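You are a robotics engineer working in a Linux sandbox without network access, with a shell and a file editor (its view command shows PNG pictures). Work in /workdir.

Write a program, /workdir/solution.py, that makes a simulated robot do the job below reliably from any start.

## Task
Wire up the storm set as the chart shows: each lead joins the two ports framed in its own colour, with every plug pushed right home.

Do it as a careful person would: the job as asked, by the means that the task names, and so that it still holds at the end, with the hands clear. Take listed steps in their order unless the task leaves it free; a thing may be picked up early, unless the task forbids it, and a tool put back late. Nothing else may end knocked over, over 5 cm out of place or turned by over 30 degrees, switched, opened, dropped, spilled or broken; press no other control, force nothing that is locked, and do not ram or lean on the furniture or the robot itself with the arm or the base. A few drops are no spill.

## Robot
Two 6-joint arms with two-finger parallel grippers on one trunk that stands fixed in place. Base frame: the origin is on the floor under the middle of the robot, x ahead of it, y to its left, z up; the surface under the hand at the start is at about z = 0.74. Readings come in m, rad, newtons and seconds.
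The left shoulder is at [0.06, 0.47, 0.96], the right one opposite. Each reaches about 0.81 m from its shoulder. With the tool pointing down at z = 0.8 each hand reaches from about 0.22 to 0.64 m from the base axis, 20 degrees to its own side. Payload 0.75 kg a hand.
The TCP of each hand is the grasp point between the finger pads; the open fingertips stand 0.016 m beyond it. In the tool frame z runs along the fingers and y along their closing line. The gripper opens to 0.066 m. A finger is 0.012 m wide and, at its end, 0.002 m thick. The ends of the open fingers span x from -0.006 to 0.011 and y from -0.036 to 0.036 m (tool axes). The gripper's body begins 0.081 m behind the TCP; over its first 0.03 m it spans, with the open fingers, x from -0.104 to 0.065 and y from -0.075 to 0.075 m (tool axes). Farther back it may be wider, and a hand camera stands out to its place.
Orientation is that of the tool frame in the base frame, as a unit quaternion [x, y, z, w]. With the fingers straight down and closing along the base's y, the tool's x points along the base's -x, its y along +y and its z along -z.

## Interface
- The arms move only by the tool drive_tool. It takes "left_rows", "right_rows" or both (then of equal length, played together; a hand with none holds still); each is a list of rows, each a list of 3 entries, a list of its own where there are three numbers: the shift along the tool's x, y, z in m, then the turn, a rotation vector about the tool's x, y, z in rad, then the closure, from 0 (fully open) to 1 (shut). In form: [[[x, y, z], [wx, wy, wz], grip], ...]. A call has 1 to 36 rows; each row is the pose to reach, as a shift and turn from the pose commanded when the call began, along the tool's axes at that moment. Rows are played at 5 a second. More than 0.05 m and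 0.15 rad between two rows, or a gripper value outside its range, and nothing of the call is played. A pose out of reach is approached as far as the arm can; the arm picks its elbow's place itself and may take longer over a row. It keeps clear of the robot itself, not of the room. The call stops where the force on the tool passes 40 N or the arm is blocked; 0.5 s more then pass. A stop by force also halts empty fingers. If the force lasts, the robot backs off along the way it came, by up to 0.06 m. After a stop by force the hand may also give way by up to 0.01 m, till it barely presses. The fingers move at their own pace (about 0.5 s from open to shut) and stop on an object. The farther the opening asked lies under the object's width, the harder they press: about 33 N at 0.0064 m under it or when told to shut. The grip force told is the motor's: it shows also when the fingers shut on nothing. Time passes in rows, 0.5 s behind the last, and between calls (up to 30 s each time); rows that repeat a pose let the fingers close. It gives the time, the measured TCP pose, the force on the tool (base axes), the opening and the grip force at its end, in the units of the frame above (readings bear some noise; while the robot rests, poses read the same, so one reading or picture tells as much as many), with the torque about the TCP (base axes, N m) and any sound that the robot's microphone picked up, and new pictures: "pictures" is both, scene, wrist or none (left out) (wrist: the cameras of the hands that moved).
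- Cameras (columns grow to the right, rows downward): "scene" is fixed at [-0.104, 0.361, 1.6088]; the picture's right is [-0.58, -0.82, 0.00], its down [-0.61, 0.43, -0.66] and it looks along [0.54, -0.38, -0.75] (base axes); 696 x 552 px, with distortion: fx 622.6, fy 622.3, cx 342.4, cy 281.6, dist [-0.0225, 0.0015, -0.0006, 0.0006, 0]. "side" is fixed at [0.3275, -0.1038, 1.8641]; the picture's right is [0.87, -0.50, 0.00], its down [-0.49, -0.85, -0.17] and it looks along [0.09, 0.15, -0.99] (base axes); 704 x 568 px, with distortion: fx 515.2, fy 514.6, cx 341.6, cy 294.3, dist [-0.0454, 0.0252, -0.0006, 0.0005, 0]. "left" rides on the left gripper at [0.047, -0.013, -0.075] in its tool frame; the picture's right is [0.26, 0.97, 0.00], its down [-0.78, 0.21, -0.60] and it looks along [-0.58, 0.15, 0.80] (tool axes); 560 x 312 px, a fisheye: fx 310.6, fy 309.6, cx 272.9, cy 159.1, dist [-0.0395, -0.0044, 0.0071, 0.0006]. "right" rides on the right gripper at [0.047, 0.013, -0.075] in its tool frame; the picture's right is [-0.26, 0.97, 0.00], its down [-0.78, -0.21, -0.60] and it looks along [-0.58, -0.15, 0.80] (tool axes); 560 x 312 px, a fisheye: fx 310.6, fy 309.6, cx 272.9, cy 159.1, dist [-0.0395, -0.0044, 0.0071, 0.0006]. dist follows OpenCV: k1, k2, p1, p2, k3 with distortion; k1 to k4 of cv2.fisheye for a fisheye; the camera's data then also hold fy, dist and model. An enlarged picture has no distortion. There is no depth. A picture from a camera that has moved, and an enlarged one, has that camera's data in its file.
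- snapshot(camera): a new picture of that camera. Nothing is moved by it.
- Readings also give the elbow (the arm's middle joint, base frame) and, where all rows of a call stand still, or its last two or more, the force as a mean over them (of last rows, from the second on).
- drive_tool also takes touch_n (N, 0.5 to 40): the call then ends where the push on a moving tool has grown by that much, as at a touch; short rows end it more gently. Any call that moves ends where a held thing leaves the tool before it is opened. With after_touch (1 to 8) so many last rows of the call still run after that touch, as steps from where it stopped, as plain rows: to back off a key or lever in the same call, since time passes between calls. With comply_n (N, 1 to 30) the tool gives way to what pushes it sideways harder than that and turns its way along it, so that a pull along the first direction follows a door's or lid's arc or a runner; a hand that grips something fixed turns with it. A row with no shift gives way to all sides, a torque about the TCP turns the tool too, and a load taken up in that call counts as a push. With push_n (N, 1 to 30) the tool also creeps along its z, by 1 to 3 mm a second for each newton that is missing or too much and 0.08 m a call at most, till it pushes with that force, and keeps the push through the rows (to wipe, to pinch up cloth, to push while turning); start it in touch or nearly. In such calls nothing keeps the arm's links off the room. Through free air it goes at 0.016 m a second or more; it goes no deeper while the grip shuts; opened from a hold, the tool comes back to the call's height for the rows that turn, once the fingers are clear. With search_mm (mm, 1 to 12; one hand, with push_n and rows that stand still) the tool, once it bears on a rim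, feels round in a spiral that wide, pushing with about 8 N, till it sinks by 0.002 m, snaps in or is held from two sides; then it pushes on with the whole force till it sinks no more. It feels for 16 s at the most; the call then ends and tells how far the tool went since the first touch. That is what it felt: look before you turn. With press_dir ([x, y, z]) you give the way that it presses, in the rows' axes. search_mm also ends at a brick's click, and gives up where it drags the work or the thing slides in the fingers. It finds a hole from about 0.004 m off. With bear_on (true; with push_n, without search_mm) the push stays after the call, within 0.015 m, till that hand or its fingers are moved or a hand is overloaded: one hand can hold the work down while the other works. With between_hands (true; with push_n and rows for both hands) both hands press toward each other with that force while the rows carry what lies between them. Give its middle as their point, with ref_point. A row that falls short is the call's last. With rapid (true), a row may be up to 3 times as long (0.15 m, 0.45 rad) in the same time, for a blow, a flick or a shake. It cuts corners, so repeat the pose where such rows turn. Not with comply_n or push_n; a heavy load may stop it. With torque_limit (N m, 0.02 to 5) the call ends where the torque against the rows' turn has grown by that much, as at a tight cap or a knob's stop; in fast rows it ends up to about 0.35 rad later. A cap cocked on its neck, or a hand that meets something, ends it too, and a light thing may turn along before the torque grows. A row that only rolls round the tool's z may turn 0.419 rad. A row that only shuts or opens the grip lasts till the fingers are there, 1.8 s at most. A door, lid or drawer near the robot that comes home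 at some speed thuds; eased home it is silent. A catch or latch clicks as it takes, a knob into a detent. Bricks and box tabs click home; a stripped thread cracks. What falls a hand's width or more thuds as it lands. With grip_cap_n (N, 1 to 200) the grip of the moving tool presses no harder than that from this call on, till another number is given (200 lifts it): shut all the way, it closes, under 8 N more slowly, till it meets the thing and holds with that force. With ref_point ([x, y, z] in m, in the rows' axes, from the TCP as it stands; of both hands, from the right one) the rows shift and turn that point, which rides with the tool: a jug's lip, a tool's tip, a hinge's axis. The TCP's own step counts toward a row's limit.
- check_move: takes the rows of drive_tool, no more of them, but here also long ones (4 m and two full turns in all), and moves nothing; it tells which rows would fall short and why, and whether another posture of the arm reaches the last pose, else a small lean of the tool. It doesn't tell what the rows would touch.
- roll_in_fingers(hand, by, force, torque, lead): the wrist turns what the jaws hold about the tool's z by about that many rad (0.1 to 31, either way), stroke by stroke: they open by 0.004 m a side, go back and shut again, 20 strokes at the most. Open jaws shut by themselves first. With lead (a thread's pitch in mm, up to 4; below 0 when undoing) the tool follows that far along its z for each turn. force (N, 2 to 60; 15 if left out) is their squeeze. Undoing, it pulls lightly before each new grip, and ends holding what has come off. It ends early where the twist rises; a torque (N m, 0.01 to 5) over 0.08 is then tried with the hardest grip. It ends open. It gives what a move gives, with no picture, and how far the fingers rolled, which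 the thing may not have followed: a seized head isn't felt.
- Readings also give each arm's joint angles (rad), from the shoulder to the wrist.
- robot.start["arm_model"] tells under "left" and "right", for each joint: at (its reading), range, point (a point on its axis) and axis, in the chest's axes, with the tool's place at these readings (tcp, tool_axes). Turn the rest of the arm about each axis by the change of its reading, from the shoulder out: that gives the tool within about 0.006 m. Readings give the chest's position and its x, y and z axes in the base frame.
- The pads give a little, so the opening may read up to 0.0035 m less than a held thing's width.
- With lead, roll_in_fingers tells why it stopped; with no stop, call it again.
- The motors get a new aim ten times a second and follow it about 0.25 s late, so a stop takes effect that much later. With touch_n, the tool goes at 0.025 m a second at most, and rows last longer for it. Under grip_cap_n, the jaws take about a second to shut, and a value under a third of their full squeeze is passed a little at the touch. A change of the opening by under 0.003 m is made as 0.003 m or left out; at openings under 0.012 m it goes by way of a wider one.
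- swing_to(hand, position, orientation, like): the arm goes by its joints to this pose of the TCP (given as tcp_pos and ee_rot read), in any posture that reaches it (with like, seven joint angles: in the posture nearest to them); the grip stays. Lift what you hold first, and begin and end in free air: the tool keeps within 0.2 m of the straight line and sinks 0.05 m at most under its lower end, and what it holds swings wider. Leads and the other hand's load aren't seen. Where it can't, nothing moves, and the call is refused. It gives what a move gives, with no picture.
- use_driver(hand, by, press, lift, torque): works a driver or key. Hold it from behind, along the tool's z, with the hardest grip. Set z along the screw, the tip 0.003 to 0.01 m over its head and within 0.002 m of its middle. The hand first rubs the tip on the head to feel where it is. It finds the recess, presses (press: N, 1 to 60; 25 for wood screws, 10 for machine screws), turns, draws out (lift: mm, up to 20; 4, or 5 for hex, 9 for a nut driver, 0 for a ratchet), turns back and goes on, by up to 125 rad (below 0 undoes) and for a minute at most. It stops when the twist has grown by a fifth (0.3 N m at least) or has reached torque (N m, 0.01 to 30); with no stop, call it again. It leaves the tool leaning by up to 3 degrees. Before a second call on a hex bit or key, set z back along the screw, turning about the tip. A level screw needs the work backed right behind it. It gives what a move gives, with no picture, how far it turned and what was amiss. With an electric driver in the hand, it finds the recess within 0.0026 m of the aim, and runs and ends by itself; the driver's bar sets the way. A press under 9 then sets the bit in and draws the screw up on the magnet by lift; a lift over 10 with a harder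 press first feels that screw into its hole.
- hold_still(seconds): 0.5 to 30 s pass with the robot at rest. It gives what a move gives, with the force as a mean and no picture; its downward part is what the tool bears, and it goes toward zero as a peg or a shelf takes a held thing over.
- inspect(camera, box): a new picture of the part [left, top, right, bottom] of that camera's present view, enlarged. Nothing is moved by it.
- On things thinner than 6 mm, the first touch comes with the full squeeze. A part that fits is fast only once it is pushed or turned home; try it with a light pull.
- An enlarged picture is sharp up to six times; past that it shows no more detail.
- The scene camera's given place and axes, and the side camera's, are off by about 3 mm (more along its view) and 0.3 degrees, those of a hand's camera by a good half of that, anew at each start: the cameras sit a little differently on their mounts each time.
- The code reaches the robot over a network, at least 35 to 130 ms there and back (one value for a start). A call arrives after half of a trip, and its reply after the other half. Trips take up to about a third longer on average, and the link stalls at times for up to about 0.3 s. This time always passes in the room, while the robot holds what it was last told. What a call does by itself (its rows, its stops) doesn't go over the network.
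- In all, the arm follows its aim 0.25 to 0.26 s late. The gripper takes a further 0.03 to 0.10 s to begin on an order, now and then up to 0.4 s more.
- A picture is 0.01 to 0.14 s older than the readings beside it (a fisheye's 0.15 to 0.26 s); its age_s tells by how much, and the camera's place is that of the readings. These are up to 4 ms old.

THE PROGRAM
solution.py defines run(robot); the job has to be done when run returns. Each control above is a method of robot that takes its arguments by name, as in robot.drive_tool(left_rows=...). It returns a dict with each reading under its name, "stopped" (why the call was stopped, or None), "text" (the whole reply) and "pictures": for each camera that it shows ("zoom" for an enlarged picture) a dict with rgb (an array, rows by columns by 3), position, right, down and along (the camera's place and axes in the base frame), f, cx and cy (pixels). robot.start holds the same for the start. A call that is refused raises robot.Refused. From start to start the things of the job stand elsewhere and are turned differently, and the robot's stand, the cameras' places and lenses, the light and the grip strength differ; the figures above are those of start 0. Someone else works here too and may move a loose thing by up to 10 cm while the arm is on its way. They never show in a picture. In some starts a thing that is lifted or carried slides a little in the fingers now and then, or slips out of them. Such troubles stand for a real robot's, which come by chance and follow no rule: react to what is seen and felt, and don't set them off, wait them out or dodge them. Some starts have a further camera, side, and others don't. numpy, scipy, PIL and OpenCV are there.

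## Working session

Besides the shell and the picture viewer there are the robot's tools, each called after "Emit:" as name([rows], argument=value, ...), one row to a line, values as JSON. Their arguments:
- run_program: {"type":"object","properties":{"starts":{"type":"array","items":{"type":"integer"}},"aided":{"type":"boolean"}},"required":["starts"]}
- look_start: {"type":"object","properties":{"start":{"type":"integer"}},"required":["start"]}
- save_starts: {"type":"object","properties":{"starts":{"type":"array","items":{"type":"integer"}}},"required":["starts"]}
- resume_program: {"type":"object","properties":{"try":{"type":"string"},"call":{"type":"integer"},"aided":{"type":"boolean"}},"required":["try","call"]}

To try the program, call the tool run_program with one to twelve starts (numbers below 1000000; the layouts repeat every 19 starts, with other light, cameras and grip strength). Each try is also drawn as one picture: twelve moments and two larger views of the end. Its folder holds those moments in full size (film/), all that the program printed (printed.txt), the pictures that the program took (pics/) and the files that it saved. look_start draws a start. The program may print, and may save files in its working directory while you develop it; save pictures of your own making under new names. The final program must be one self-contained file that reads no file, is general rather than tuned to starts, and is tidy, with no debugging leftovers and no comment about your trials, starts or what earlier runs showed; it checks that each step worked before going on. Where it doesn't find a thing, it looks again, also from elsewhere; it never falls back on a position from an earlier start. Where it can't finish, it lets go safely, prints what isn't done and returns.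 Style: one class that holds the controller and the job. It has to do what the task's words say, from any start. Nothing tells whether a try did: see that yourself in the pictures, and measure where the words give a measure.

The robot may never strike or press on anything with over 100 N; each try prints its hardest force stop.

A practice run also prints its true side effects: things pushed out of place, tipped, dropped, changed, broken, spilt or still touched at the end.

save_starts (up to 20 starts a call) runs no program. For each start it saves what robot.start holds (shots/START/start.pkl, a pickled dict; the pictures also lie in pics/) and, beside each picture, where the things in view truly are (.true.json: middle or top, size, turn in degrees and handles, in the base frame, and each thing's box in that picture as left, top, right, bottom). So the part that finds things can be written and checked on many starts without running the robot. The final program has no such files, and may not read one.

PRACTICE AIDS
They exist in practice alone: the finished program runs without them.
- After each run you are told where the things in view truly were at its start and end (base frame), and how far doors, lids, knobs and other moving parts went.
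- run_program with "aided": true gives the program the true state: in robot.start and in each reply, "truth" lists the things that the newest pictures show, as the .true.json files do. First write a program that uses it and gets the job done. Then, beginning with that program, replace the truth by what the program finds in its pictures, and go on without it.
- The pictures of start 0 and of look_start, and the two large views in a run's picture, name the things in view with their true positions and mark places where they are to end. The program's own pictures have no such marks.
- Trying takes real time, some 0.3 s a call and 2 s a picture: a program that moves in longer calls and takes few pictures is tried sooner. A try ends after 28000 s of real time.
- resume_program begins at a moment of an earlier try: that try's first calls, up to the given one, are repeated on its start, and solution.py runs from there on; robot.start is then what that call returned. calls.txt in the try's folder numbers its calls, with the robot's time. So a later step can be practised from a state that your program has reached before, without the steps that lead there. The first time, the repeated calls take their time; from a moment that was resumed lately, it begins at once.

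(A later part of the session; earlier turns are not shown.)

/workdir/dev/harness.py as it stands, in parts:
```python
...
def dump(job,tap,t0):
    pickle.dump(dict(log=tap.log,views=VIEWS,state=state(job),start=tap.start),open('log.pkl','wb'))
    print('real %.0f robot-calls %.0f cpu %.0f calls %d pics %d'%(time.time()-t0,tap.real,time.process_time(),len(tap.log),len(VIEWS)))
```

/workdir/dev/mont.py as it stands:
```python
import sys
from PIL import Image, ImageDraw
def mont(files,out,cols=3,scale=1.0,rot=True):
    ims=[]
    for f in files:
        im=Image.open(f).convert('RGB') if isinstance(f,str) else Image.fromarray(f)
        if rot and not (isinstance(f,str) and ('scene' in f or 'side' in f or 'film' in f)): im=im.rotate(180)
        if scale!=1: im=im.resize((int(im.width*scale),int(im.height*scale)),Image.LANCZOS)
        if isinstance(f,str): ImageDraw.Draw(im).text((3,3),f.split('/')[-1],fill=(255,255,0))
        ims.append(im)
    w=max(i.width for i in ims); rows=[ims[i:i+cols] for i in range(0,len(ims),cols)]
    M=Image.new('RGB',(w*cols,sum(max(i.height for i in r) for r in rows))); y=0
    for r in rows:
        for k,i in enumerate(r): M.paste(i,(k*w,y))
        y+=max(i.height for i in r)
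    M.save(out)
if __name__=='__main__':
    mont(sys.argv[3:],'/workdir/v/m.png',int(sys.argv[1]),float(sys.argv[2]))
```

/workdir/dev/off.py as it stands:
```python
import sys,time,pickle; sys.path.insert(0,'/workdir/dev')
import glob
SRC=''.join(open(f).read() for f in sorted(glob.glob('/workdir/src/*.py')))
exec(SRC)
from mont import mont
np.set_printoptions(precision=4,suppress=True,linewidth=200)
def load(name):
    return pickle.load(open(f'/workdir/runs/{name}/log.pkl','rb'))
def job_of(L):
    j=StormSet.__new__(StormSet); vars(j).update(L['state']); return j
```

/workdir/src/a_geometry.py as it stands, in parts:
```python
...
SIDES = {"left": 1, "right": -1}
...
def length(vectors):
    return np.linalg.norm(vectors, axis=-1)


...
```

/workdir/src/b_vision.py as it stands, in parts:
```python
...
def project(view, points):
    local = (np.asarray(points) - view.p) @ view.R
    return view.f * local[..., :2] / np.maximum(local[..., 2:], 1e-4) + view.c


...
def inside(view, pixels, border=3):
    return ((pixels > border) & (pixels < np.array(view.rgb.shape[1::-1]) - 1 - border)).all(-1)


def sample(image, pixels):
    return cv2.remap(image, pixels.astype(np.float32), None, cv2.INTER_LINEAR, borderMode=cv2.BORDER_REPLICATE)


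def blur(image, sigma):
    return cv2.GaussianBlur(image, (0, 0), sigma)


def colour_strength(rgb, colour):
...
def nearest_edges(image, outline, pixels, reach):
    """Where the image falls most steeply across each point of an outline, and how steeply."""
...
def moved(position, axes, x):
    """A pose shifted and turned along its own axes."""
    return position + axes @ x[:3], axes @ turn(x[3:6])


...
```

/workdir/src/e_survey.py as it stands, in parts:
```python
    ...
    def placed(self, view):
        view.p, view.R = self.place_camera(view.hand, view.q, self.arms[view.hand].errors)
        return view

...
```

Emit:
run_program(starts=[1,3,4,6,8,9,10,11,12,13,14,17], aided=true)

```text
start 1: the program ran to its end; ended at 44 s after 38 calls; force stops 0; side effects: none; picture: runs/011_start1/film.png
truly, at the start (base frame, m): yellow lead middle [0.422, 0.192, 0.743]; yellow round plug middle [0.43, 0.34, 0.747], turned -3.0 degrees; yellow round plug middle [0.415, 0.044, 0.747], turned 177.0 degrees; red lead middle [0.296, 0.156, 0.743]; red round plug middle [0.319, 0.303, 0.747], turned -9.0 degrees; red round plug middle [0.272, 0.01, 0.747], turned 171.0 degrees; white lead middle [0.431, -0.242, 0.743]; white flat plug middle [0.433, -0.067, 0.747], turned -1.0 degrees; white round plug middle [0.43, -0.418, 0.747], turned 179.0 degrees; blue lead middle [0.378, -0.193, 0.744]; blue flat plug middle [0.358, -0.01, 0.747], turned 9.0 degrees; blue round plug middle [0.444, -0.353, 0.747], turned -135.0 degrees; green lead middle [0.355, -0.3, 0.744]; green flat plug middle [0.311, -0.104, 0.747], turned 17.0 degrees; green round plug middle [0.379, -0.501, 0.747], turned -170.0 degrees; wiring chart middle [0.706, -0.059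, 0.928], turned -79.0 degrees
truly, at the end (base frame, m): yellow lead middle [0.422, 0.192, 0.743]; yellow round plug middle [0.43, 0.34, 0.747], turned -3.0 degrees; yellow round plug middle [0.415, 0.044, 0.747], turned 177.0 degrees; red lead middle [0.296, 0.156, 0.743]; red round plug middle [0.319, 0.303, 0.747], turned -9.0 degrees; red round plug middle [0.272, 0.01, 0.747], turned 171.0 degrees; white lead middle [0.431, -0.242, 0.743]; white flat plug middle [0.433, -0.067, 0.747], turned -1.0 degrees; white round plug middle [0.43, -0.418, 0.747], turned 179.0 degrees; blue lead middle [0.378, -0.193, 0.744]; blue flat plug middle [0.358, -0.01, 0.747], turned 9.0 degrees; blue round plug middle [0.444, -0.353, 0.747], turned -135.0 degrees; green lead middle [0.355, -0.3, 0.744]; green flat plug middle [0.311, -0.104, 0.747], turned 17.0 degrees; green round plug middle [0.379, -0.501, 0.747], turned -170.0 degrees
face 0.477 yr368 yr256 rr202 rr109 wf49 bf-1 gf-52 wr-156 br-261 gr-371
real 100 robot-calls 95 cpu 5 calls 38 pics 22

start 3: the program ran to its end; ended at 43 s after 38 calls; force stops 0; side effects: none; picture: runs/011_start3/film.png
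truly, at the start (base frame, m): yellow lead middle [0.403, 0.311, 0.743]; yellow round plug middle [0.378, 0.457, 0.747], turned 10.0 degrees; yellow round plug middle [0.428, 0.165, 0.747], turned -170.0 degrees; red lead middle [0.272, 0.296, 0.743]; red round plug middle [0.282, 0.444, 0.747], turned -4.0 degrees; red round plug middle [0.262, 0.148, 0.747], turned 176.0 degrees; white lead middle [0.423, -0.121, 0.743]; white flat plug middle [0.436, 0.054, 0.747], turned -4.0 degrees; white round plug middle [0.411, -0.296, 0.747], turned 176.0 degrees; blue lead middle [0.362, -0.088, 0.743]; blue flat plug middle [0.356, 0.1, 0.747], turned 2.0 degrees; blue round plug middle [0.367, -0.276, 0.747], turned -178.0 degrees; green lead middle [0.339, -0.206, 0.743]; green flat plug middle [0.284, -0.011, 0.747], turned 16.0 degrees; green round plug middle [0.395, -0.401, 0.747], turned -164.0 degrees
truly, at the end (base frame, m): yellow lead middle [0.403, 0.311, 0.743]; yellow round plug middle [0.378, 0.457, 0.747], turned 10.0 degrees; yellow round plug middle [0.428, 0.165, 0.747], turned -170.0 degrees; red lead middle [0.272, 0.296, 0.743]; red round plug middle [0.282, 0.444, 0.747], turned -4.0 degrees; red round plug middle [0.262, 0.148, 0.747], turned 176.0 degrees; white lead middle [0.423, -0.121, 0.743]; white flat plug middle [0.436, 0.054, 0.747], turned -4.0 degrees; white round plug middle [0.411, -0.296, 0.747], turned 176.0 degrees; blue lead middle [0.362, -0.088, 0.743]; blue flat plug middle [0.356, 0.1, 0.747], turned 2.0 degrees; blue round plug middle [0.367, -0.276, 0.747], turned -178.0 degrees; green lead middle [0.339, -0.206, 0.743]; green flat plug middle [0.284, -0.011, 0.747], turned 16.0 degrees; green round plug middle [0.395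, -0.401, 0.747], turned -164.0 degrees
face 0.475 yr461 yr348 rr294 rr201 wf142 bf92 gf41 wr-64 br-169 gr-279
real 104 robot-calls 100 cpu 5 calls 38 pics 22

start 4: the program ran to its end; ended at 42 s after 38 calls; force stops 0; side effects: none; picture: runs/011_start4/film.png
truly, at the start (base frame, m): yellow lead middle [0.406, 0.27, 0.743]; yellow round plug middle [0.452, 0.41, 0.747], turned -18.0 degrees; yellow round plug middle [0.36, 0.129, 0.747], turned 162.0 degrees; red lead middle [0.3, 0.219, 0.743]; red round plug middle [0.295, 0.367, 0.747], turned 2.0 degrees; red round plug middle [0.305, 0.071, 0.747], turned -178.0 degrees; white lead middle [0.445, -0.275, 0.743]; white flat plug middle [0.444, -0.099, 0.747], turned 0.0 degrees; white round plug middle [0.446, -0.45, 0.747], turned -180.0 degrees; blue lead middle [0.382, -0.095, 0.743]; blue flat plug middle [0.429, 0.087, 0.747], turned -15.0 degrees; blue round plug middle [0.335, -0.278, 0.747], turned 165.0 degrees; green lead middle [0.306, -0.215, 0.743]; green flat plug middle [0.312, -0.012, 0.747], turned -2.0 degrees; green round plug middle [0.3, -0.418, 0.747], turned 178.0 degrees; wiring chart middle [0.695, 0.045, 0.928], turned -77.0 degrees
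truly, at the end (base frame, m): yellow lead middle [0.406, 0.27, 0.743]; yellow round plug middle [0.452, 0.41, 0.747], turned -18.0 degrees; yellow round plug middle [0.36, 0.129, 0.747], turned 162.0 degrees; red lead middle [0.3, 0.219, 0.743]; red round plug middle [0.295, 0.367, 0.747], turned 2.0 degrees; red round plug middle [0.305, 0.071, 0.747], turned -178.0 degrees; white lead middle [0.445, -0.275, 0.743]; white flat plug middle [0.444, -0.099, 0.747], turned 0.0 degrees; white round plug middle [0.446, -0.45, 0.747], turned -180.0 degrees; blue lead middle [0.382, -0.095, 0.743]; blue flat plug middle [0.429, 0.087, 0.747], turned -15.0 degrees; blue round plug middle [0.335, -0.278, 0.747], turned 165.0 degrees; green lead middle [0.306, -0.215, 0.743]; green flat plug middle [0.312, -0.012, 0.747], turned -2.0 degrees; green round plug middle [0.3, -0.418, 0.747], turned 178.0 degrees
face 0.473 yr370 yr257 rr203 rr110 wf50 bf0 gf-50 wr-155 br-260 gr-370
real 100 robot-calls 96 cpu 5 calls 38 pics 22

start 6: the program ran to its end; ended at 41 s after 38 calls; force stops 0; side effects: none; picture: runs/011_start6/film.png
truly, at the start (base frame, m): yellow lead middle [0.476, 0.351, 0.743]; yellow round plug middle [0.465, 0.499, 0.747], turned 5.0 degrees; yellow round plug middle [0.488, 0.203, 0.747], turned -176.0 degrees; red lead middle [0.4, 0.306, 0.743]; red round plug middle [0.413, 0.454, 0.747], turned -5.0 degrees; red round plug middle [0.386, 0.159, 0.747], turned 175.0 degrees; white lead middle [0.467, -0.139, 0.743]; white flat plug middle [0.441, 0.035, 0.747], turned 9.0 degrees; white round plug middle [0.493, -0.312, 0.747], turned -171.0 degrees; blue lead middle [0.391, -0.2, 0.743]; blue flat plug middle [0.402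, -0.012, 0.747], turned -3.0 degrees; blue round plug middle [0.38, -0.388, 0.747], turned 177.0 degrees; green lead middle [0.319, -0.198, 0.743]; green flat plug middle [0.332, 0.004, 0.747], turned -4.0 degrees; green round plug middle [0.307, -0.401, 0.747], turned 176.0 degrees
truly, at the end (base frame, m): yellow lead middle [0.476, 0.351, 0.743]; yellow round plug middle [0.465, 0.499, 0.747], turned 5.0 degrees; yellow round plug middle [0.488, 0.203, 0.747], turned -176.0 degrees; red lead middle [0.4, 0.306, 0.743]; red round plug middle [0.413, 0.454, 0.747], turned -5.0 degrees; red round plug middle [0.386, 0.159, 0.747], turned 175.0 degrees; white lead middle [0.467, -0.139, 0.743]; white flat plug middle [0.441, 0.035, 0.747], turned 9.0 degrees; white round plug middle [0.493, -0.312, 0.747], turned -171.0 degrees; blue lead middle [0.391, -0.2, 0.743]; blue flat plug middle [0.402, -0.012, 0.747], turned -3.0 degrees; blue round plug middle [0.38, -0.388, 0.747], turned 177.0 degrees; green lead middle [0.319, -0.198, 0.743]; green flat plug middle [0.332, 0.004, 0.747], turned -4.0 degrees; green round plug middle [0.307, -0.401, 0.747], turned 176.0 degrees
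face 0.526 yr418 yr305 rr251 rr158 wf98 bf48 gf-2 wr-107 br-212 gr-322
real 100 robot-calls 96 cpu 5 calls 38 pics 22

start 8: the program ran to its end; ended at 37 s after 36 calls; force stops 0; side effects: none; picture: runs/011_start8/film.png
truly, at the start (base frame, m): yellow lead middle [0.443, 0.118, 0.743]; yellow round plug middle [0.488, 0.259, 0.747], turned -18.0 degrees; yellow round plug middle [0.399, -0.024, 0.747], turned 162.0 degrees; red lead middle [0.418, 0.225, 0.743]; red round plug middle [0.461, 0.367, 0.747], turned -17.0 degrees; red round plug middle [0.374, 0.084, 0.747], turned 163.0 degrees; white lead middle [0.466, -0.23, 0.745]; white flat plug middle [0.481, -0.057, 0.747], turned -3.0 degrees; white round plug middle [0.477, -0.4, 0.747], turned -164.0 degrees; blue lead middle [0.458, -0.317, 0.743]; blue flat plug middle [0.456, -0.131, 0.747], turned -1.0 degrees; blue round plug middle [0.463, -0.504, 0.747], turned -177.0 degrees; green lead middle [0.364, -0.274, 0.743]; green flat plug middle [0.356, -0.071, 0.747], turned 2.0 degrees; green round plug middle [0.372, -0.477, 0.747], turned -178.0 degrees
truly, at the end (base frame, m): yellow lead middle [0.443, 0.118, 0.743]; yellow round plug middle [0.488, 0.259, 0.747], turned -18.0 degrees; yellow round plug middle [0.399, -0.024, 0.747], turned 162.0 degrees; red lead middle [0.418, 0.225, 0.743]; red round plug middle [0.461, 0.367, 0.747], turned -17.0 degrees; red round plug middle [0.374, 0.084, 0.747], turned 163.0 degrees; white lead middle [0.466, -0.23, 0.745]; white flat plug middle [0.481, -0.057, 0.747], turned -3.0 degrees; white round plug middle [0.477, -0.4, 0.747], turned -164.0 degrees; blue lead middle [0.458, -0.317, 0.743]; blue flat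 plug middle [0.456, -0.131, 0.747], turned -1.0 degrees; blue round plug middle [0.463, -0.504, 0.747], turned -177.0 degrees; green lead middle [0.364, -0.274, 0.743]; green flat plug middle [0.356, -0.071, 0.747], turned 2.0 degrees; green round plug middle [0.372, -0.477, 0.747], turned -178.0 degrees
face 0.536 yr316 yr203 rr150 rr57 wf-3 bf-52 gf-102 wr-207 br-312 gr-422
real 81 robot-calls 77 cpu 4 calls 36 pics 22

start 9: the program ran to its end; ended at 39 s after 37 calls; force stops 0; side effects: none; picture: runs/011_start9/film.png
truly, at the start (base frame, m): yellow lead middle [0.42, 0.273, 0.743]; yellow round plug middle [0.444, 0.418, 0.747], turned -5.0 degrees; yellow round plug middle [0.397, 0.129, 0.747], turned 176.0 degrees; red lead middle [0.425, 0.284, 0.744]; red round plug middle [0.377, 0.425, 0.747], turned 17.0 degrees; red round plug middle [0.466, 0.141, 0.747], turned -169.0 degrees; white lead middle [0.474, -0.181, 0.743]; white flat plug middle [0.484, -0.006, 0.747], turned -3.0 degrees; white round plug middle [0.465, -0.357, 0.747], turned 177.0 degrees; blue lead middle [0.417, -0.177, 0.743]; blue flat plug middle [0.419, 0.011, 0.747], turned -1.0 degrees; blue round plug middle [0.415, -0.365, 0.747], turned 179.0 degrees; green lead middle [0.369, -0.289, 0.743]; green flat plug middle [0.361, -0.086, 0.747], turned 2.0 degrees; green round plug middle [0.377, -0.492, 0.747], turned -178.0 degrees; wiring chart middle [0.735, 0.039, 0.928], turned -94.0 degrees
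truly, at the end (base frame, m): yellow lead middle [0.42, 0.273, 0.743]; yellow round plug middle [0.444, 0.418, 0.747], turned -5.0 degrees; yellow round plug middle [0.397, 0.129, 0.747], turned 176.0 degrees; red lead middle [0.425, 0.284, 0.744]; red round plug middle [0.377, 0.425, 0.747], turned 17.0 degrees; red round plug middle [0.466, 0.141, 0.747], turned -169.0 degrees; white lead middle [0.474, -0.181, 0.743]; white flat plug middle [0.484, -0.006, 0.747], turned -3.0 degrees; white round plug middle [0.465, -0.357, 0.747], turned 177.0 degrees; blue lead middle [0.417, -0.177, 0.743]; blue flat plug middle [0.419, 0.011, 0.747], turned -1.0 degrees; blue round plug middle [0.415, -0.365, 0.747], turned 179.0 degrees; green lead middle [0.369, -0.289, 0.743]; green flat plug middle [0.361, -0.086, 0.747], turned 2.0 degrees; green round plug middle [0.377, -0.492, 0.747], turned -178.0 degrees
face 0.521 yr359 yr247 rr193 rr100 wf40 bf-10 gf-60 wr-165 br-271 gr-380
real 95 robot-calls 91 cpu 5 calls 37 pics 22

start 10: the program ran to its end; ended at 40 s after 37 calls; force stops 0; side effects: none; picture: runs/011_start10/film.png
truly, at the start (base frame, m): yellow lead middle [0.424, 0.293, 0.744]; yellow round plug middle [0.438, 0.441, 0.747], turned -2.0 degrees; yellow round plug middle [0.428, 0.145, 0.747], turned 178.0 degrees; red lead middle [0.391, 0.196, 0.743]; red round plug middle [0.439, 0.336, 0.747], turned -19.0 degrees; red round plug middle [0.343, 0.056, 0.747], turned 161.0 degrees; white lead middle [0.403, -0.178, 0.743]; white flat plug middle [0.423, -0.004, 0.747], turned -7.0 degrees; white round plug middle [0.383, -0.353, 0.747], turned 175.0 degrees; blue lead middle [0.365, -0.213, 0.743]; blue flat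 plug middle [0.333, -0.03, 0.747], turned 17.0 degrees; blue round plug middle [0.372, -0.401, 0.747], turned -177.0 degrees; green lead middle [0.308, -0.289, 0.743]; green flat plug middle [0.292, -0.088, 0.747], turned -1.0 degrees; green round plug middle [0.33, -0.49, 0.747], turned -170.0 degrees; wiring chart middle [0.688, -0.085, 0.928], turned -83.0 degrees
truly, at the end (base frame, m): yellow lead middle [0.424, 0.293, 0.744]; yellow round plug middle [0.438, 0.441, 0.747], turned -2.0 degrees; yellow round plug middle [0.428, 0.145, 0.747], turned 178.0 degrees; red lead middle [0.391, 0.196, 0.743]; red round plug middle [0.439, 0.336, 0.747], turned -19.0 degrees; red round plug middle [0.343, 0.056, 0.747], turned 161.0 degrees; white lead middle [0.403, -0.178, 0.743]; white flat plug middle [0.423, -0.004, 0.747], turned -7.0 degrees; white round plug middle [0.383, -0.353, 0.747], turned 175.0 degrees; blue lead middle [0.365, -0.213, 0.743]; blue flat plug middle [0.333, -0.03, 0.747], turned 17.0 degrees; blue round plug middle [0.372, -0.401, 0.747], turned -177.0 degrees; green lead middle [0.308, -0.289, 0.743]; green flat plug middle [0.292, -0.088, 0.747], turned -1.0 degrees; green round plug middle [0.33, -0.49, 0.747], turned -170.0 degrees
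face 0.472 yr361 yr248 rr195 rr102 wf42 bf-8 gf-58 wr-163 br-268 gr-377
real 89 robot-calls 85 cpu 4 calls 37 pics 22

start 11: the program ran to its end; ended at 41 s after 38 calls; force stops 0; side effects: none; picture: runs/011_start11/film.png
truly, at the start (base frame, m): yellow lead middle [0.384, 0.29, 0.743]; yellow round plug middle [0.437, 0.427, 0.747], turned -17.0 degrees; yellow round plug middle [0.34, 0.151, 0.747], turned 169.0 degrees; red lead middle [0.395, 0.34, 0.744]; red round plug middle [0.361, 0.484, 0.747], turned 12.0 degrees; red round plug middle [0.426, 0.195, 0.747], turned -169.0 degrees; white lead middle [0.43, -0.102, 0.743]; white flat plug middle [0.448, 0.074, 0.747], turned -7.0 degrees; white round plug middle [0.42, -0.278, 0.747], turned 177.0 degrees; blue lead middle [0.449, -0.29, 0.743]; blue flat plug middle [0.453, -0.104, 0.747], turned 2.0 degrees; blue round plug middle [0.443, -0.477, 0.747], turned 179.0 degrees; green lead middle [0.343, -0.213, 0.743]; green flat plug middle [0.356, -0.01, 0.747], turned -4.0 degrees; green round plug middle [0.329, -0.416, 0.747], turned 176.0 degrees
truly, at the end (base frame, m): yellow lead middle [0.384, 0.29, 0.743]; yellow round plug middle [0.437, 0.427, 0.747], turned -17.0 degrees; yellow round plug middle [0.34, 0.151, 0.747], turned 169.0 degrees; red lead middle [0.395, 0.34, 0.744]; red round plug middle [0.361, 0.484, 0.747], turned 12.0 degrees; red round plug middle [0.426, 0.195, 0.747], turned -169.0 degrees; white lead middle [0.43, -0.102, 0.743]; white flat plug middle [0.448, 0.074, 0.747], turned -7.0 degrees; white round plug middle [0.42, -0.278, 0.747], turned 177.0 degrees; blue lead middle [0.449, -0.29, 0.743]; blue flat plug middle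 [0.453, -0.104, 0.747], turned 2.0 degrees; blue round plug middle [0.443, -0.477, 0.747], turned 179.0 degrees; green lead middle [0.343, -0.213, 0.743]; green flat plug middle [0.356, -0.01, 0.747], turned -4.0 degrees; green round plug middle [0.329, -0.416, 0.747], turned 176.0 degrees
face 0.473 yr368 yr256 rr202 rr109 wf49 bf-1 gf-52 wr-157 br-262 gr-372
real 102 robot-calls 99 cpu 5 calls 38 pics 22

start 12: the program ran to its end; ended at 39 s after 37 calls; force stops 0; side effects: none; picture: runs/011_start12/film.png
truly, at the start (base frame, m): yellow lead middle [0.381, 0.174, 0.743]; yellow round plug middle [0.343, 0.318, 0.747], turned 15.0 degrees; yellow round plug middle [0.419, 0.031, 0.747], turned -165.0 degrees; red lead middle [0.318, 0.251, 0.743]; red round plug middle [0.325, 0.399, 0.747], turned -3.0 degrees; red round plug middle [0.311, 0.103, 0.747], turned 177.0 degrees; white lead middle [0.411, -0.224, 0.743]; white flat plug middle [0.399, -0.049, 0.747], turned 4.0 degrees; white round plug middle [0.424, -0.399, 0.747], turned -176.0 degrees; blue lead middle [0.36, -0.283, 0.743]; blue flat plug middle [0.345, -0.096, 0.747], turned 5.0 degrees; blue round plug middle [0.375, -0.471, 0.747], turned -176.0 degrees; green lead middle [0.263, -0.12, 0.743]; green flat plug middle [0.264, 0.083, 0.747], turned 0.0 degrees; green round plug middle [0.262, -0.323, 0.747], turned 180.0 degrees; wiring chart middle [0.734, 0.049, 0.928], turned -88.0 degrees
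truly, at the end (base frame, m): yellow lead middle [0.381, 0.174, 0.743]; yellow round plug middle [0.343, 0.318, 0.747], turned 15.0 degrees; yellow round plug middle [0.419, 0.031, 0.747], turned -165.0 degrees; red lead middle [0.318, 0.251, 0.743]; red round plug middle [0.325, 0.399, 0.747], turned -3.0 degrees; red round plug middle [0.311, 0.103, 0.747], turned 177.0 degrees; white lead middle [0.411, -0.224, 0.743]; white flat plug middle [0.399, -0.049, 0.747], turned 4.0 degrees; white round plug middle [0.424, -0.399, 0.747], turned -176.0 degrees; blue lead middle [0.36, -0.283, 0.743]; blue flat plug middle [0.345, -0.096, 0.747], turned 5.0 degrees; blue round plug middle [0.375, -0.471, 0.747], turned -176.0 degrees; green lead middle [0.263, -0.12, 0.743]; green flat plug middle [0.264, 0.083, 0.747], turned 0.0 degrees; green round plug middle [0.262, -0.323, 0.747], turned 180.0 degrees
face 0.472 yr317 yr204 rr151 rr57 wf-2 bf-52 gf-102 wr-207 br-312 gr-422
real 86 robot-calls 83 cpu 4 calls 37 pics 22

start 13: the program ran to its end; ended at 38 s after 36 calls; force stops 0; side effects: none; picture: runs/011_start13/film.png
truly, at the start (base frame, m): yellow lead middle [0.379, 0.212, 0.743]; yellow round plug middle [0.414, 0.356, 0.747], turned -14.0 degrees; yellow round plug middle [0.344, 0.068, 0.747], turned 166.0 degrees; red lead middle [0.305, 0.107, 0.743]; red round plug middle [0.333, 0.252, 0.747], turned -11.0 degrees; red round plug middle [0.276, -0.039, 0.747], turned 169.0 degrees; white lead middle [0.446, -0.319, 0.743]; white flat plug middle [0.448, -0.144, 0.747], turned -1.0 degrees; white round plug middle [0.444, -0.495, 0.747], turned 179.0 degrees; blue lead middle [0.409, -0.192, 0.743]; blue flat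 plug middle [0.414, -0.004, 0.747], turned -2.0 degrees; blue round plug middle [0.403, -0.38, 0.747], turned 178.0 degrees; green lead middle [0.29, -0.32, 0.743]; green flat plug middle [0.277, -0.117, 0.747], turned 3.0 degrees; green round plug middle [0.302, -0.523, 0.747], turned -177.0 degrees
truly, at the end (base frame, m): yellow lead middle [0.379, 0.212, 0.743]; yellow round plug middle [0.414, 0.356, 0.747], turned -14.0 degrees; yellow round plug middle [0.344, 0.068, 0.747], turned 166.0 degrees; red lead middle [0.305, 0.107, 0.743]; red round plug middle [0.333, 0.252, 0.747], turned -11.0 degrees; red round plug middle [0.276, -0.039, 0.747], turned 169.0 degrees; white lead middle [0.446, -0.319, 0.743]; white flat plug middle [0.448, -0.144, 0.747], turned -1.0 degrees; white round plug middle [0.444, -0.495, 0.747], turned 179.0 degrees; blue lead middle [0.409, -0.192, 0.743]; blue flat plug middle [0.414, -0.004, 0.747], turned -2.0 degrees; blue round plug middle [0.403, -0.38, 0.747], turned 178.0 degrees; green lead middle [0.29, -0.32, 0.743]; green flat plug middle [0.277, -0.117, 0.747], turned 3.0 degrees; green round plug middle [0.302, -0.523, 0.747], turned -177.0 degrees
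face 0.475 yr312 yr199 rr146 rr52 wf-8 bf-57 gf-107 wr-212 br-316 gr-426
real 94 robot-calls 91 cpu 4 calls 36 pics 22

start 14: the program ran to its end; ended at 40 s after 38 calls; force stops 0; side effects: none; picture: runs/011_start14/film.png
truly, at the start (base frame, m): yellow lead middle [0.421, 0.262, 0.743]; yellow round plug middle [0.443, 0.408, 0.747], turned -8.0 degrees; yellow round plug middle [0.4, 0.115, 0.747], turned 172.0 degrees; red lead middle [0.422, 0.348, 0.744]; red round plug middle [0.423, 0.496, 0.747], turned 1.0 degrees; red round plug middle [0.429, 0.2, 0.747], turned -179.0 degrees; white lead middle [0.477, -0.115, 0.743]; white flat plug middle [0.486, 0.06, 0.747], turned -3.0 degrees; white round plug middle [0.469, -0.29, 0.747], turned 177.0 degrees; blue lead middle [0.419, -0.213, 0.743]; blue flat plug middle [0.38, -0.029, 0.747], turned 12.0 degrees; blue round plug middle [0.458, -0.397, 0.747], turned -168.0 degrees; green lead middle [0.358, -0.159, 0.743]; green flat plug middle [0.327, 0.041, 0.747], turned 9.0 degrees; green round plug middle [0.39, -0.36, 0.747], turned -171.0 degrees
truly, at the end (base frame, m): yellow lead middle [0.421, 0.262, 0.743]; yellow round plug middle [0.443, 0.408, 0.747], turned -8.0 degrees; yellow round plug middle [0.4, 0.115, 0.747], turned 172.0 degrees; red lead middle [0.422, 0.348, 0.744]; red round plug middle [0.423, 0.496, 0.747], turned 1.0 degrees; red round plug middle [0.429, 0.2, 0.747], turned -179.0 degrees; white lead middle [0.477, -0.115, 0.743]; white flat plug middle [0.486, 0.06, 0.747], turned -3.0 degrees; white round plug middle [0.469, -0.29, 0.747], turned 177.0 degrees; blue lead middle [0.419, -0.213, 0.743]; blue flat plug middle [0.38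, -0.029, 0.747], turned 12.0 degrees; blue round plug middle [0.458, -0.397, 0.747], turned -168.0 degrees; green lead middle [0.358, -0.159, 0.743]; green flat plug middle [0.327, 0.041, 0.747], turned 9.0 degrees; green round plug middle [0.39, -0.36, 0.747], turned -171.0 degrees
face 0.523 yr417 yr304 rr250 rr157 wf97 bf47 gf-3 wr-108 br-213 gr-323
real 86 robot-calls 83 cpu 4 calls 38 pics 22

start 17: the program ran to its end; ended at 43 s after 38 calls; force stops 0; side effects: none; picture: runs/011_start17/film.png
truly, at the start (base frame, m): yellow lead middle [0.416, 0.139, 0.743]; yellow round plug middle [0.421, 0.287, 0.747], turned -2.0 degrees; yellow round plug middle [0.412, -0.01, 0.747], turned 178.0 degrees; red lead middle [0.356, 0.326, 0.743]; red round plug middle [0.371, 0.473, 0.747], turned -6.0 degrees; red round plug middle [0.341, 0.178, 0.747], turned 174.0 degrees; white lead middle [0.492, -0.085, 0.744]; white flat plug middle [0.497, 0.09, 0.747], turned 2.0 degrees; white round plug middle [0.47, -0.26, 0.748], turned 169.0 degrees; blue lead middle [0.486, -0.158, 0.744]; blue flat plug middle [0.465, 0.028, 0.747], turned 10.0 degrees; blue round plug middle [0.492, -0.345, 0.747], turned 180.0 degrees; green lead middle [0.335, -0.149, 0.743]; green flat plug middle [0.31, 0.053, 0.747], turned 7.0 degrees; green round plug middle [0.36, -0.35, 0.747], turned -173.0 degrees
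truly, at the end (base frame, m): yellow lead middle [0.416, 0.139, 0.743]; yellow round plug middle [0.421, 0.287, 0.747], turned -2.0 degrees; yellow round plug middle [0.412, -0.01, 0.747], turned 178.0 degrees; red lead middle [0.356, 0.326, 0.743]; red round plug middle [0.371, 0.473, 0.747], turned -6.0 degrees; red round plug middle [0.341, 0.178, 0.747], turned 174.0 degrees; white lead middle [0.492, -0.085, 0.744]; white flat plug middle [0.497, 0.09, 0.747], turned 2.0 degrees; white round plug middle [0.47, -0.26, 0.748], turned 169.0 degrees; blue lead middle [0.486, -0.158, 0.744]; blue flat plug middle [0.465, 0.028, 0.747], turned 10.0 degrees; blue round plug middle [0.492, -0.345, 0.747], turned 180.0 degrees; green lead middle [0.335, -0.149, 0.743]; green flat plug middle [0.31, 0.053, 0.747], turned 7.0 degrees; green round plug middle [0.36, -0.35, 0.747], turned -173.0 degrees
face 0.521 yr417 yr304 rr250 rr157 wf97 bf47 gf-3 wr-108 br-213 gr-323
real 101 robot-calls 97 cpu 5 calls 38 pics 22
```

```bash
cd /workdir; cat > dev/t4.py <<'EOF'
exec(open('/workdir/dev/off.py').read())
import os
runs=[os.path.basename(d) for d in sorted(glob.glob('/workdir/runs/01[01]_start*'))]
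data=[]
for r in runs:
    L=load(r); j=job_of(L)
    for h in SIDES:
        vs=[v for v in L['views'] if v.tag in('sweep','find_row','look_along_row') and v.hand==h][:6]
        im=np.max([colour_strength(v.rgb,'white') for v in vs],0)
        data.append((r,h,j.arms[h].mount,j.arms[h].errors[6:],vs[0].f,vs[0].c,np.mean([v.opening for v in vs]),im))
pickle.dump(data,open('/workdir/v/fingers.pkl','wb'))
mont([np.dstack([d[-1].astype(np.uint8)]*3) for d in data[:6]],'/workdir/v/m.png',3,0.8)
EOF
python3 dev/t4.py
```

```text
(no output)
```

View /workdir/v/m.png

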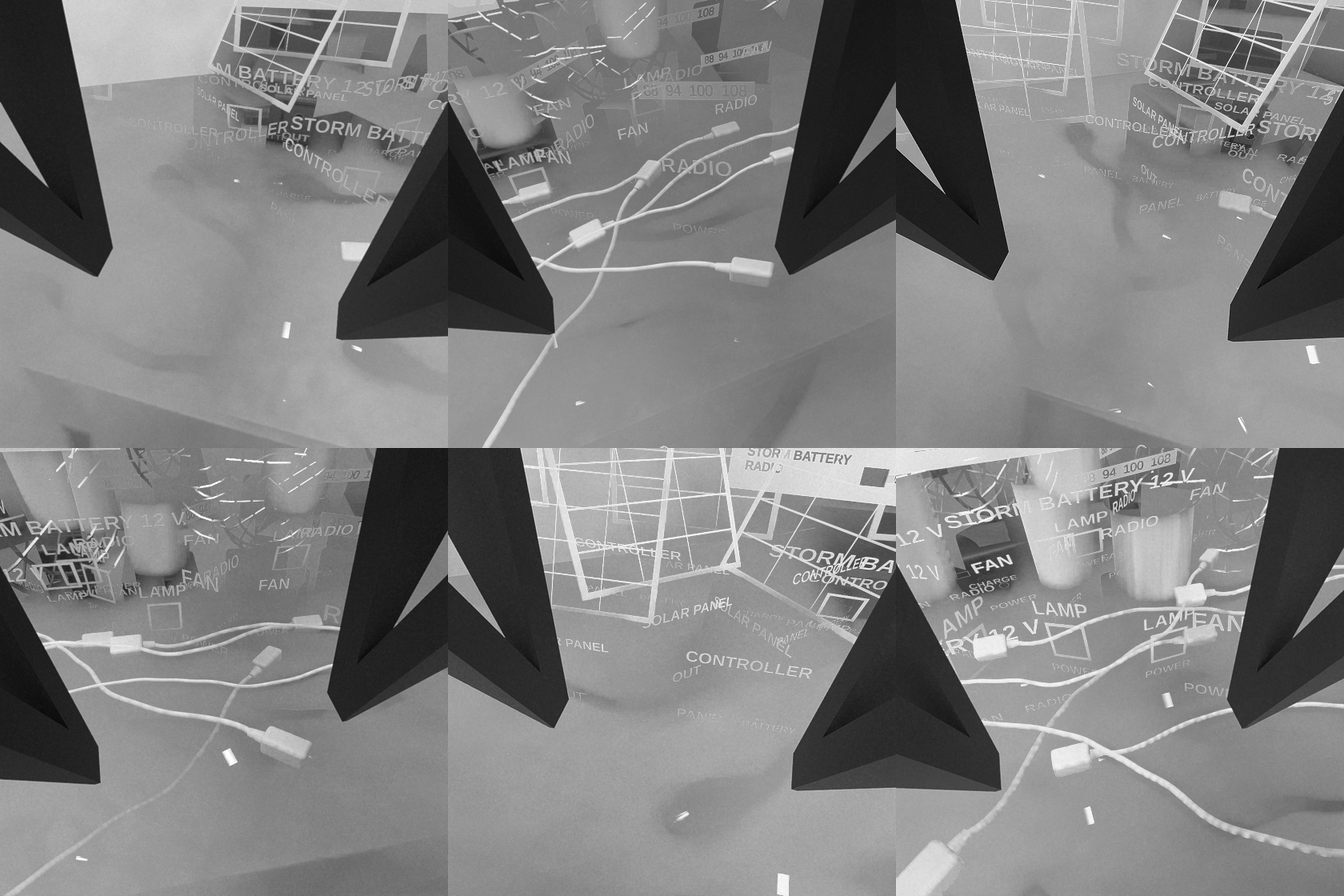

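```bash
cd /workdir; cat > dev/t5.py <<'EOF'
exec(open('/workdir/dev/off.py').read())
data=pickle.load(open('/workdir/v/fingers.pkl','rb'))
def corners(g): return np.array([[g[0],g[1],-0.025],[g[2],g[3],0.016],[g[4],g[3],0.016],[g[5],g[6],-0.005]])
def edges(g,w):
    C=corners(g); P=[];T=[]
    for s in (1,-1):
        K=(C+[0,w/2,0])*[1,s,1]
        for a,b,n in ((K[0],K[1],24),(K[1],K[2],8),(K[2],K[3],24)):
            for u in np.linspace(.1,.9,n): P.append(a+(b-a)*u); T.append((b-a)*s)
    return np.array(P),np.array(T)
def cam(d,e):
    p,R=moved(*d[2],e); return Record(p=p,R=R,f=d[4],c=d[5],rgb=np.dstack([d[7]]*3))
g=np.array([-0.0187,0,-0.001,0,0.008,0.012,0.0117]); E=[d[3].copy() for d in data]
for reach in (14,8,4,2):
    obs=[]
    for d,e in zip(data,E):
        v=cam(d,e); P,T=edges(g,d[6]); u=project(v,P); t=project(v,P+T*1e-3)-u; n=t[:,::-1]*[-1,1]/length(t)[:,None]
        im=blur(-np.sqrt(d[7]),0.8)
        n*=np.sign(np.median(sample(im,(u-n*20)[None])-sample(im,(u+n*20)[None])))
        ed,st=nearest_edges(im,Record(normals=n,hue=None),u,reach); ok=inside(v,u)&(st>0.3*np.percentile(st,80)); obs.append((ed,n,ok))
    def res(x):
        r=[]
        for k,(d,(ed,n,ok)) in enumerate(zip(data,obs)):
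            e=x[7+6*k:13+6*k]; r.append((((project(cam0(d,e),edges(x[:7],d[6])[0])-ed)*n).sum(1))[ok]/0.5); r.append(e/([.002]*3+[.003]*3))
        return np.concatenate(r)
    def cam0(d,e):
        p,R=moved(*d[2],e); return Record(p=p,R=R,f=d[4],c=d[5])
    from scipy.sparse import lil_matrix
    rows=[o[2].sum()+6 for o in obs]; S=lil_matrix((sum(rows),7+6*len(data))); S[:,:7]=1; a=0
    for k,m in enumerate(rows): S[a:a+m,7+6*k:13+6*k]=1; a+=m
    f=least_squares(res,np.r_[g,np.ravel(E)],loss='soft_l1',x_scale=1e-3,jac_sparsity=S,max_nfev=15); g=f.x[:7]; E=list(f.x[7:].reshape(-1,6))
    print(reach,g*1e3,'med px',np.median(abs(f.fun))*0.5,np.mean([o[2].mean() for o in obs]))
E=np.array(E); B=np.array([d[3] for d in data])
print('finger mean',E.mean(0)*1e3,'std',E.std(0)*1e3); print('bundle mean',B.mean(0)*1e3,'std',B.std(0)*1e3); print('diff std',(E-B).std(0)*1e3)
for h in SIDES:
    k=[d[1]==h for d in data]; print(h,E[k].mean(0)*1e3,B[k].mean(0)*1e3)
print(np.c_[E,B][:12]*1e3)
EOF
python3 dev/t5.py
```

```text
14 [-15.1097   3.303   -2.7409   0.0653   8.2562  12.83     7.5041] med px 0.11682007930056673 0.8900669642857143
8 [-14.804    3.3765  -1.3774  -0.0202   9.0501  13.2403   9.1743] med px 0.0812663956442447 1.0
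4 [-14.7895   3.3652  -1.3752  -0.0186   9.0535  13.226    9.2632] med px 0.07906135577502862 1.0
2 [-14.7931   3.367   -1.3759  -0.0183   9.0532  13.2265   9.2616] med px 0.07877905049752318 1.0
finger mean [-0.1626 -0.0035  0.1813  0.4503 -0.0284  0.0738] std [0.9201 0.9673 1.9153 1.6468 1.8449 3.6727]
bundle mean [-0.0247  1.2893  1.0574 -1.865  -0.1828 -0.1162] std [1.0074 1.4762 1.8258 2.4993 1.3301 0.959 ]
diff std [0.7964 0.8649 0.6557 2.2729 1.6007 3.5751]
left [-0.0028  0.3475 -0.3155  0.598   0.0907 -3.1381] [-0.2691  2.1098  0.5842 -0.6751 -0.406  -0.2334]
right [-0.3224 -0.3545  0.6781  0.3026 -0.1474  3.2856] [ 0.2196  0.4687  1.5306 -3.0548  0.0403  0.001 ]
[[-0.4639  0.7112  1.7712  6.3593 -2.7252 -6.2881 -0.5913  1.6722  2.1275  4.5243 -2.9326 -1.8072]
 [ 0.0656 -0.2677 -0.6798  1.7732  0.2317  1.9937  0.1708  0.1063  0.1657 -4.6973  0.5446  0.6554]
 [-1.3457  1.406  -1.0574  0.4181 -1.5601 -3.3006 -1.1893  2.1469  0.4668 -0.9064 -1.5348 -0.8907]
 [-0.2307 -0.4984  2.2675  1.0073 -6.1126  4.0951  0.4208  0.5889  2.4165 -3.6085 -4.1072 -3.2076]
 [ 1.2276  0.9805  0.334   0.1309  0.5692 -5.1985  1.6877  3.0296  0.4414 -0.1774 -1.8148 -1.5192]
 [-0.      0.5637  1.7522 -1.2989 -0.9197  3.7926 -1.0973  1.8016  2.1234 -1.8944  2.276   1.7012]
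 [-0.029   0.7165 -2.1406  0.1752  0.2991 -5.6986 -0.9229  1.1968  0.0825 -2.2947  0.5716  0.7417]
 [-2.3306 -1.8657  3.0981  0.0637 -1.3094  5.0084 -1.2796 -0.5907  3.8185 -3.5598 -0.2531 -0.1289]
 [ 1.2762 -0.5052  0.5217  0.6968 -0.3562 -0.6925  0.1981  1.5989  1.4787 -2.1098  0.9322  0.4488]
 [-1.814  -0.67    1.7861  2.3383 -0.6208  2.8196 -0.0594 -0.0769  3.0998  0.7158 -0.9069 -0.5885]
 [-1.4261  1.1941 -1.5655 -0.6047 -0.4275 -4.5139 -1.6527  4.2488 -1.8952 -0.5297 -0.3238  0.202 ]
 [-0.0514 -1.6487  1.4032  1.0518  0.468   3.3861  0.4716 -0.7834  1.6327  2.3719  1.7011  1.1093]]
```

```bash
cd /workdir; cat dev/sil.py | head -80; cat > dev/t6.py <<'EOF'
exec(open('/workdir/dev/off.py').read())
L=load('008_start0'); ims=[o['pictures']['zoom']['rgb'] for o in L[1:] if o['call'][0]=='inspect' and o['call'][1]['camera']=='left']
print(len(ims),[o['call'][1] for o in L[1:] if o['call'][0]=='inspect'][:3])
mont([ims[0],ims[2],ims[4],ims[-2]],'/workdir/v/m.png',2,0.9)
EOF
python3 dev/t6.py
```

```text
import numpy as np, cv2
from scipy.spatial.transform import Rotation as Rot
from frames import score, edges, sample
def sphere(n=7):
    a=np.linspace(0,np.pi/2,n); A,B=np.meshgrid(a,a)
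    return np.unique(np.round(np.c_[(np.cos(A)*np.cos(B)).ravel(),(np.sin(A)*np.cos(B)).ravel(),np.sin(B).ravel()],9),axis=0)
SP=sphere(); SG=np.array([[i,j,k] for i in(-1,1) for j in(-1,1) for k in(-1,1)],float)
def rbox(half,r): return (SG[:,None]*(np.array(half)-r+r*SP[None])).reshape(-1,3)
def outline(cam,V,p,R,n=120):
    uv=cam.project(V@R.T+p); h=cv2.convexHull(uv.astype(np.float32),returnPoints=False)[:,0]; g=np.roll(h,-1)
    L=np.linalg.norm(uv[g]-uv[h],axis=1); c=np.r_[0,np.cumsum(L)]; t=(np.arange(n)+.5)/n*c[-1]; i=np.searchsorted(c,t)-1; f=((t-c[i])/L[i])[:,None]
    d=(uv[g]-uv[h])[i]/L[i][:,None]; nn=np.c_[d[:,1],-d[:,0]]
    nn*=np.sign(((uv[h][i]-uv.mean(0))*nn).sum(1))[:,None]
    return h[i],g[i],f,nn
def fit(cam,img,model,x,prior,reach=(20,12,8,5,4,3),keep=None):
    """model(x)->V,p,R"""
    x=np.array(x,float); x0=x.copy(); prior=np.array(prior,float)
    for rc in reach:
        V,p,R=model(x); h,g,f,n=outline(cam,V,p,R)
        def pts(x):
            V,p,R=model(x); return cam.project((V[h]*(1-f)+V[g]*f)@R.T+p)
        uv=pts(x); d,gr=edges(img,uv,n,rc); tgt=uv+n*d[:,None]; ok=gr>0.25*np.percentile(gr,75)
        H,W=img.shape; ok&=(uv>3).all(1)&(uv<[W-4,H-4]).all(1)
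        if keep: ok&=keep(V[h]*(1-f)+V[g]*f)
        for _ in range(4):
            uv=pts(x); r=((tgt-uv)*n).sum(1)
            Jm=np.stack([((pts(x+1e-3*prior[i]*np.eye(len(x))[i])-uv)*n).sum(1)/1e-3 for i in range(len(x))],1)
            sg=max(0.3,1.5*np.median(abs(r[ok]))); w=ok/(1+(r/sg/2)**2)**2/sg**2
            Hs=Jm.T@(Jm*w[:,None])+np.eye(len(x))
            x=x+prior*np.linalg.solve(Hs,Jm.T@(w*r)-(x-x0)/prior)
    return x,dict(sg=sg,uv=uv,tgt=tgt,ok=ok&(abs(r)<3*sg),sd=prior*np.sqrt(np.diag(np.linalg.inv(Hs))))
def draw(cam,info,extra=()):
    im=cam.rgb.copy()
    for u,t,k in zip(info['uv'],info['tgt'],info['ok']):
        cv2.circle(im,tuple((u*16).astype(int)),16,(0,255,0) if k else (255,0,255),-1,cv2.LINE_AA,4)
    for P in extra: cv2.circle(im,tuple((cam.project(P)*16).astype(int)),20,(0,255,255),-1,cv2.LINE_AA,4)
    return im
5 [{'camera': 'left', 'box': [155, 50, 391, 286]}, {'camera': 'left', 'box': [155, 50, 391, 286]}, {'camera': 'left', 'box': [155, 50, 391, 286]}]
```

View /workdir/v/m.png

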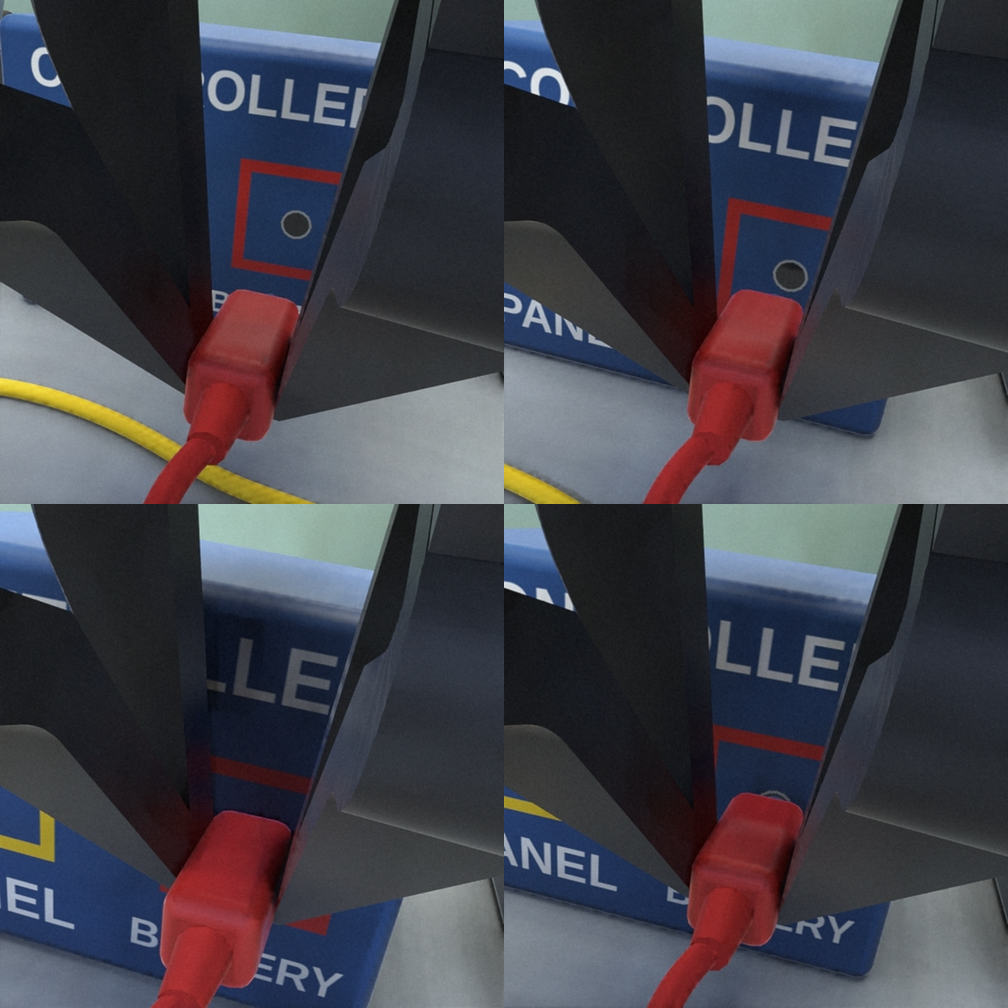

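```bash
cd /workdir; cat > dev/t7.py <<'EOF'
exec(open('/workdir/dev/off.py').read())
import os
runs=[os.path.basename(d) for d in sorted(glob.glob('/workdir/runs/01[01]_start*'))]
ims=[]
for r in runs:
    L=load(r); j=job_of(L); vs=[j.placed(v) for v in L['views'] if v.tag=='sweep']
    x,y=np.meshgrid(np.arange(0.6,0.16,-0.001),np.arange(0.6,-0.6,-0.001),indexing='ij'); G=np.stack([x,y,0*x+j.table+0.005],-1)
    out=np.zeros(x.shape+(3,),np.uint8); best=np.full(x.shape,-9.)
    for v in vs:
        u=project(v,G); im=sample(v.rgb,u); ok=inside(v,u)&(cv2.erode((im.max(-1)>60).astype(np.uint8),np.ones((5,5)))>0)
        sc=np.where(ok,-abs(y-v.p[1]),-9); k=sc>best; out[k]=im[k]; best[k]=sc[k]
    ims.append(out)
mont(ims[:8],'/workdir/v/m.png',2,0.7,rot=False); mont(ims[8:],'/workdir/v/m2.png',2,0.7,rot=False)
EOF
python3 dev/t7.py
```

```text
(no output)
```

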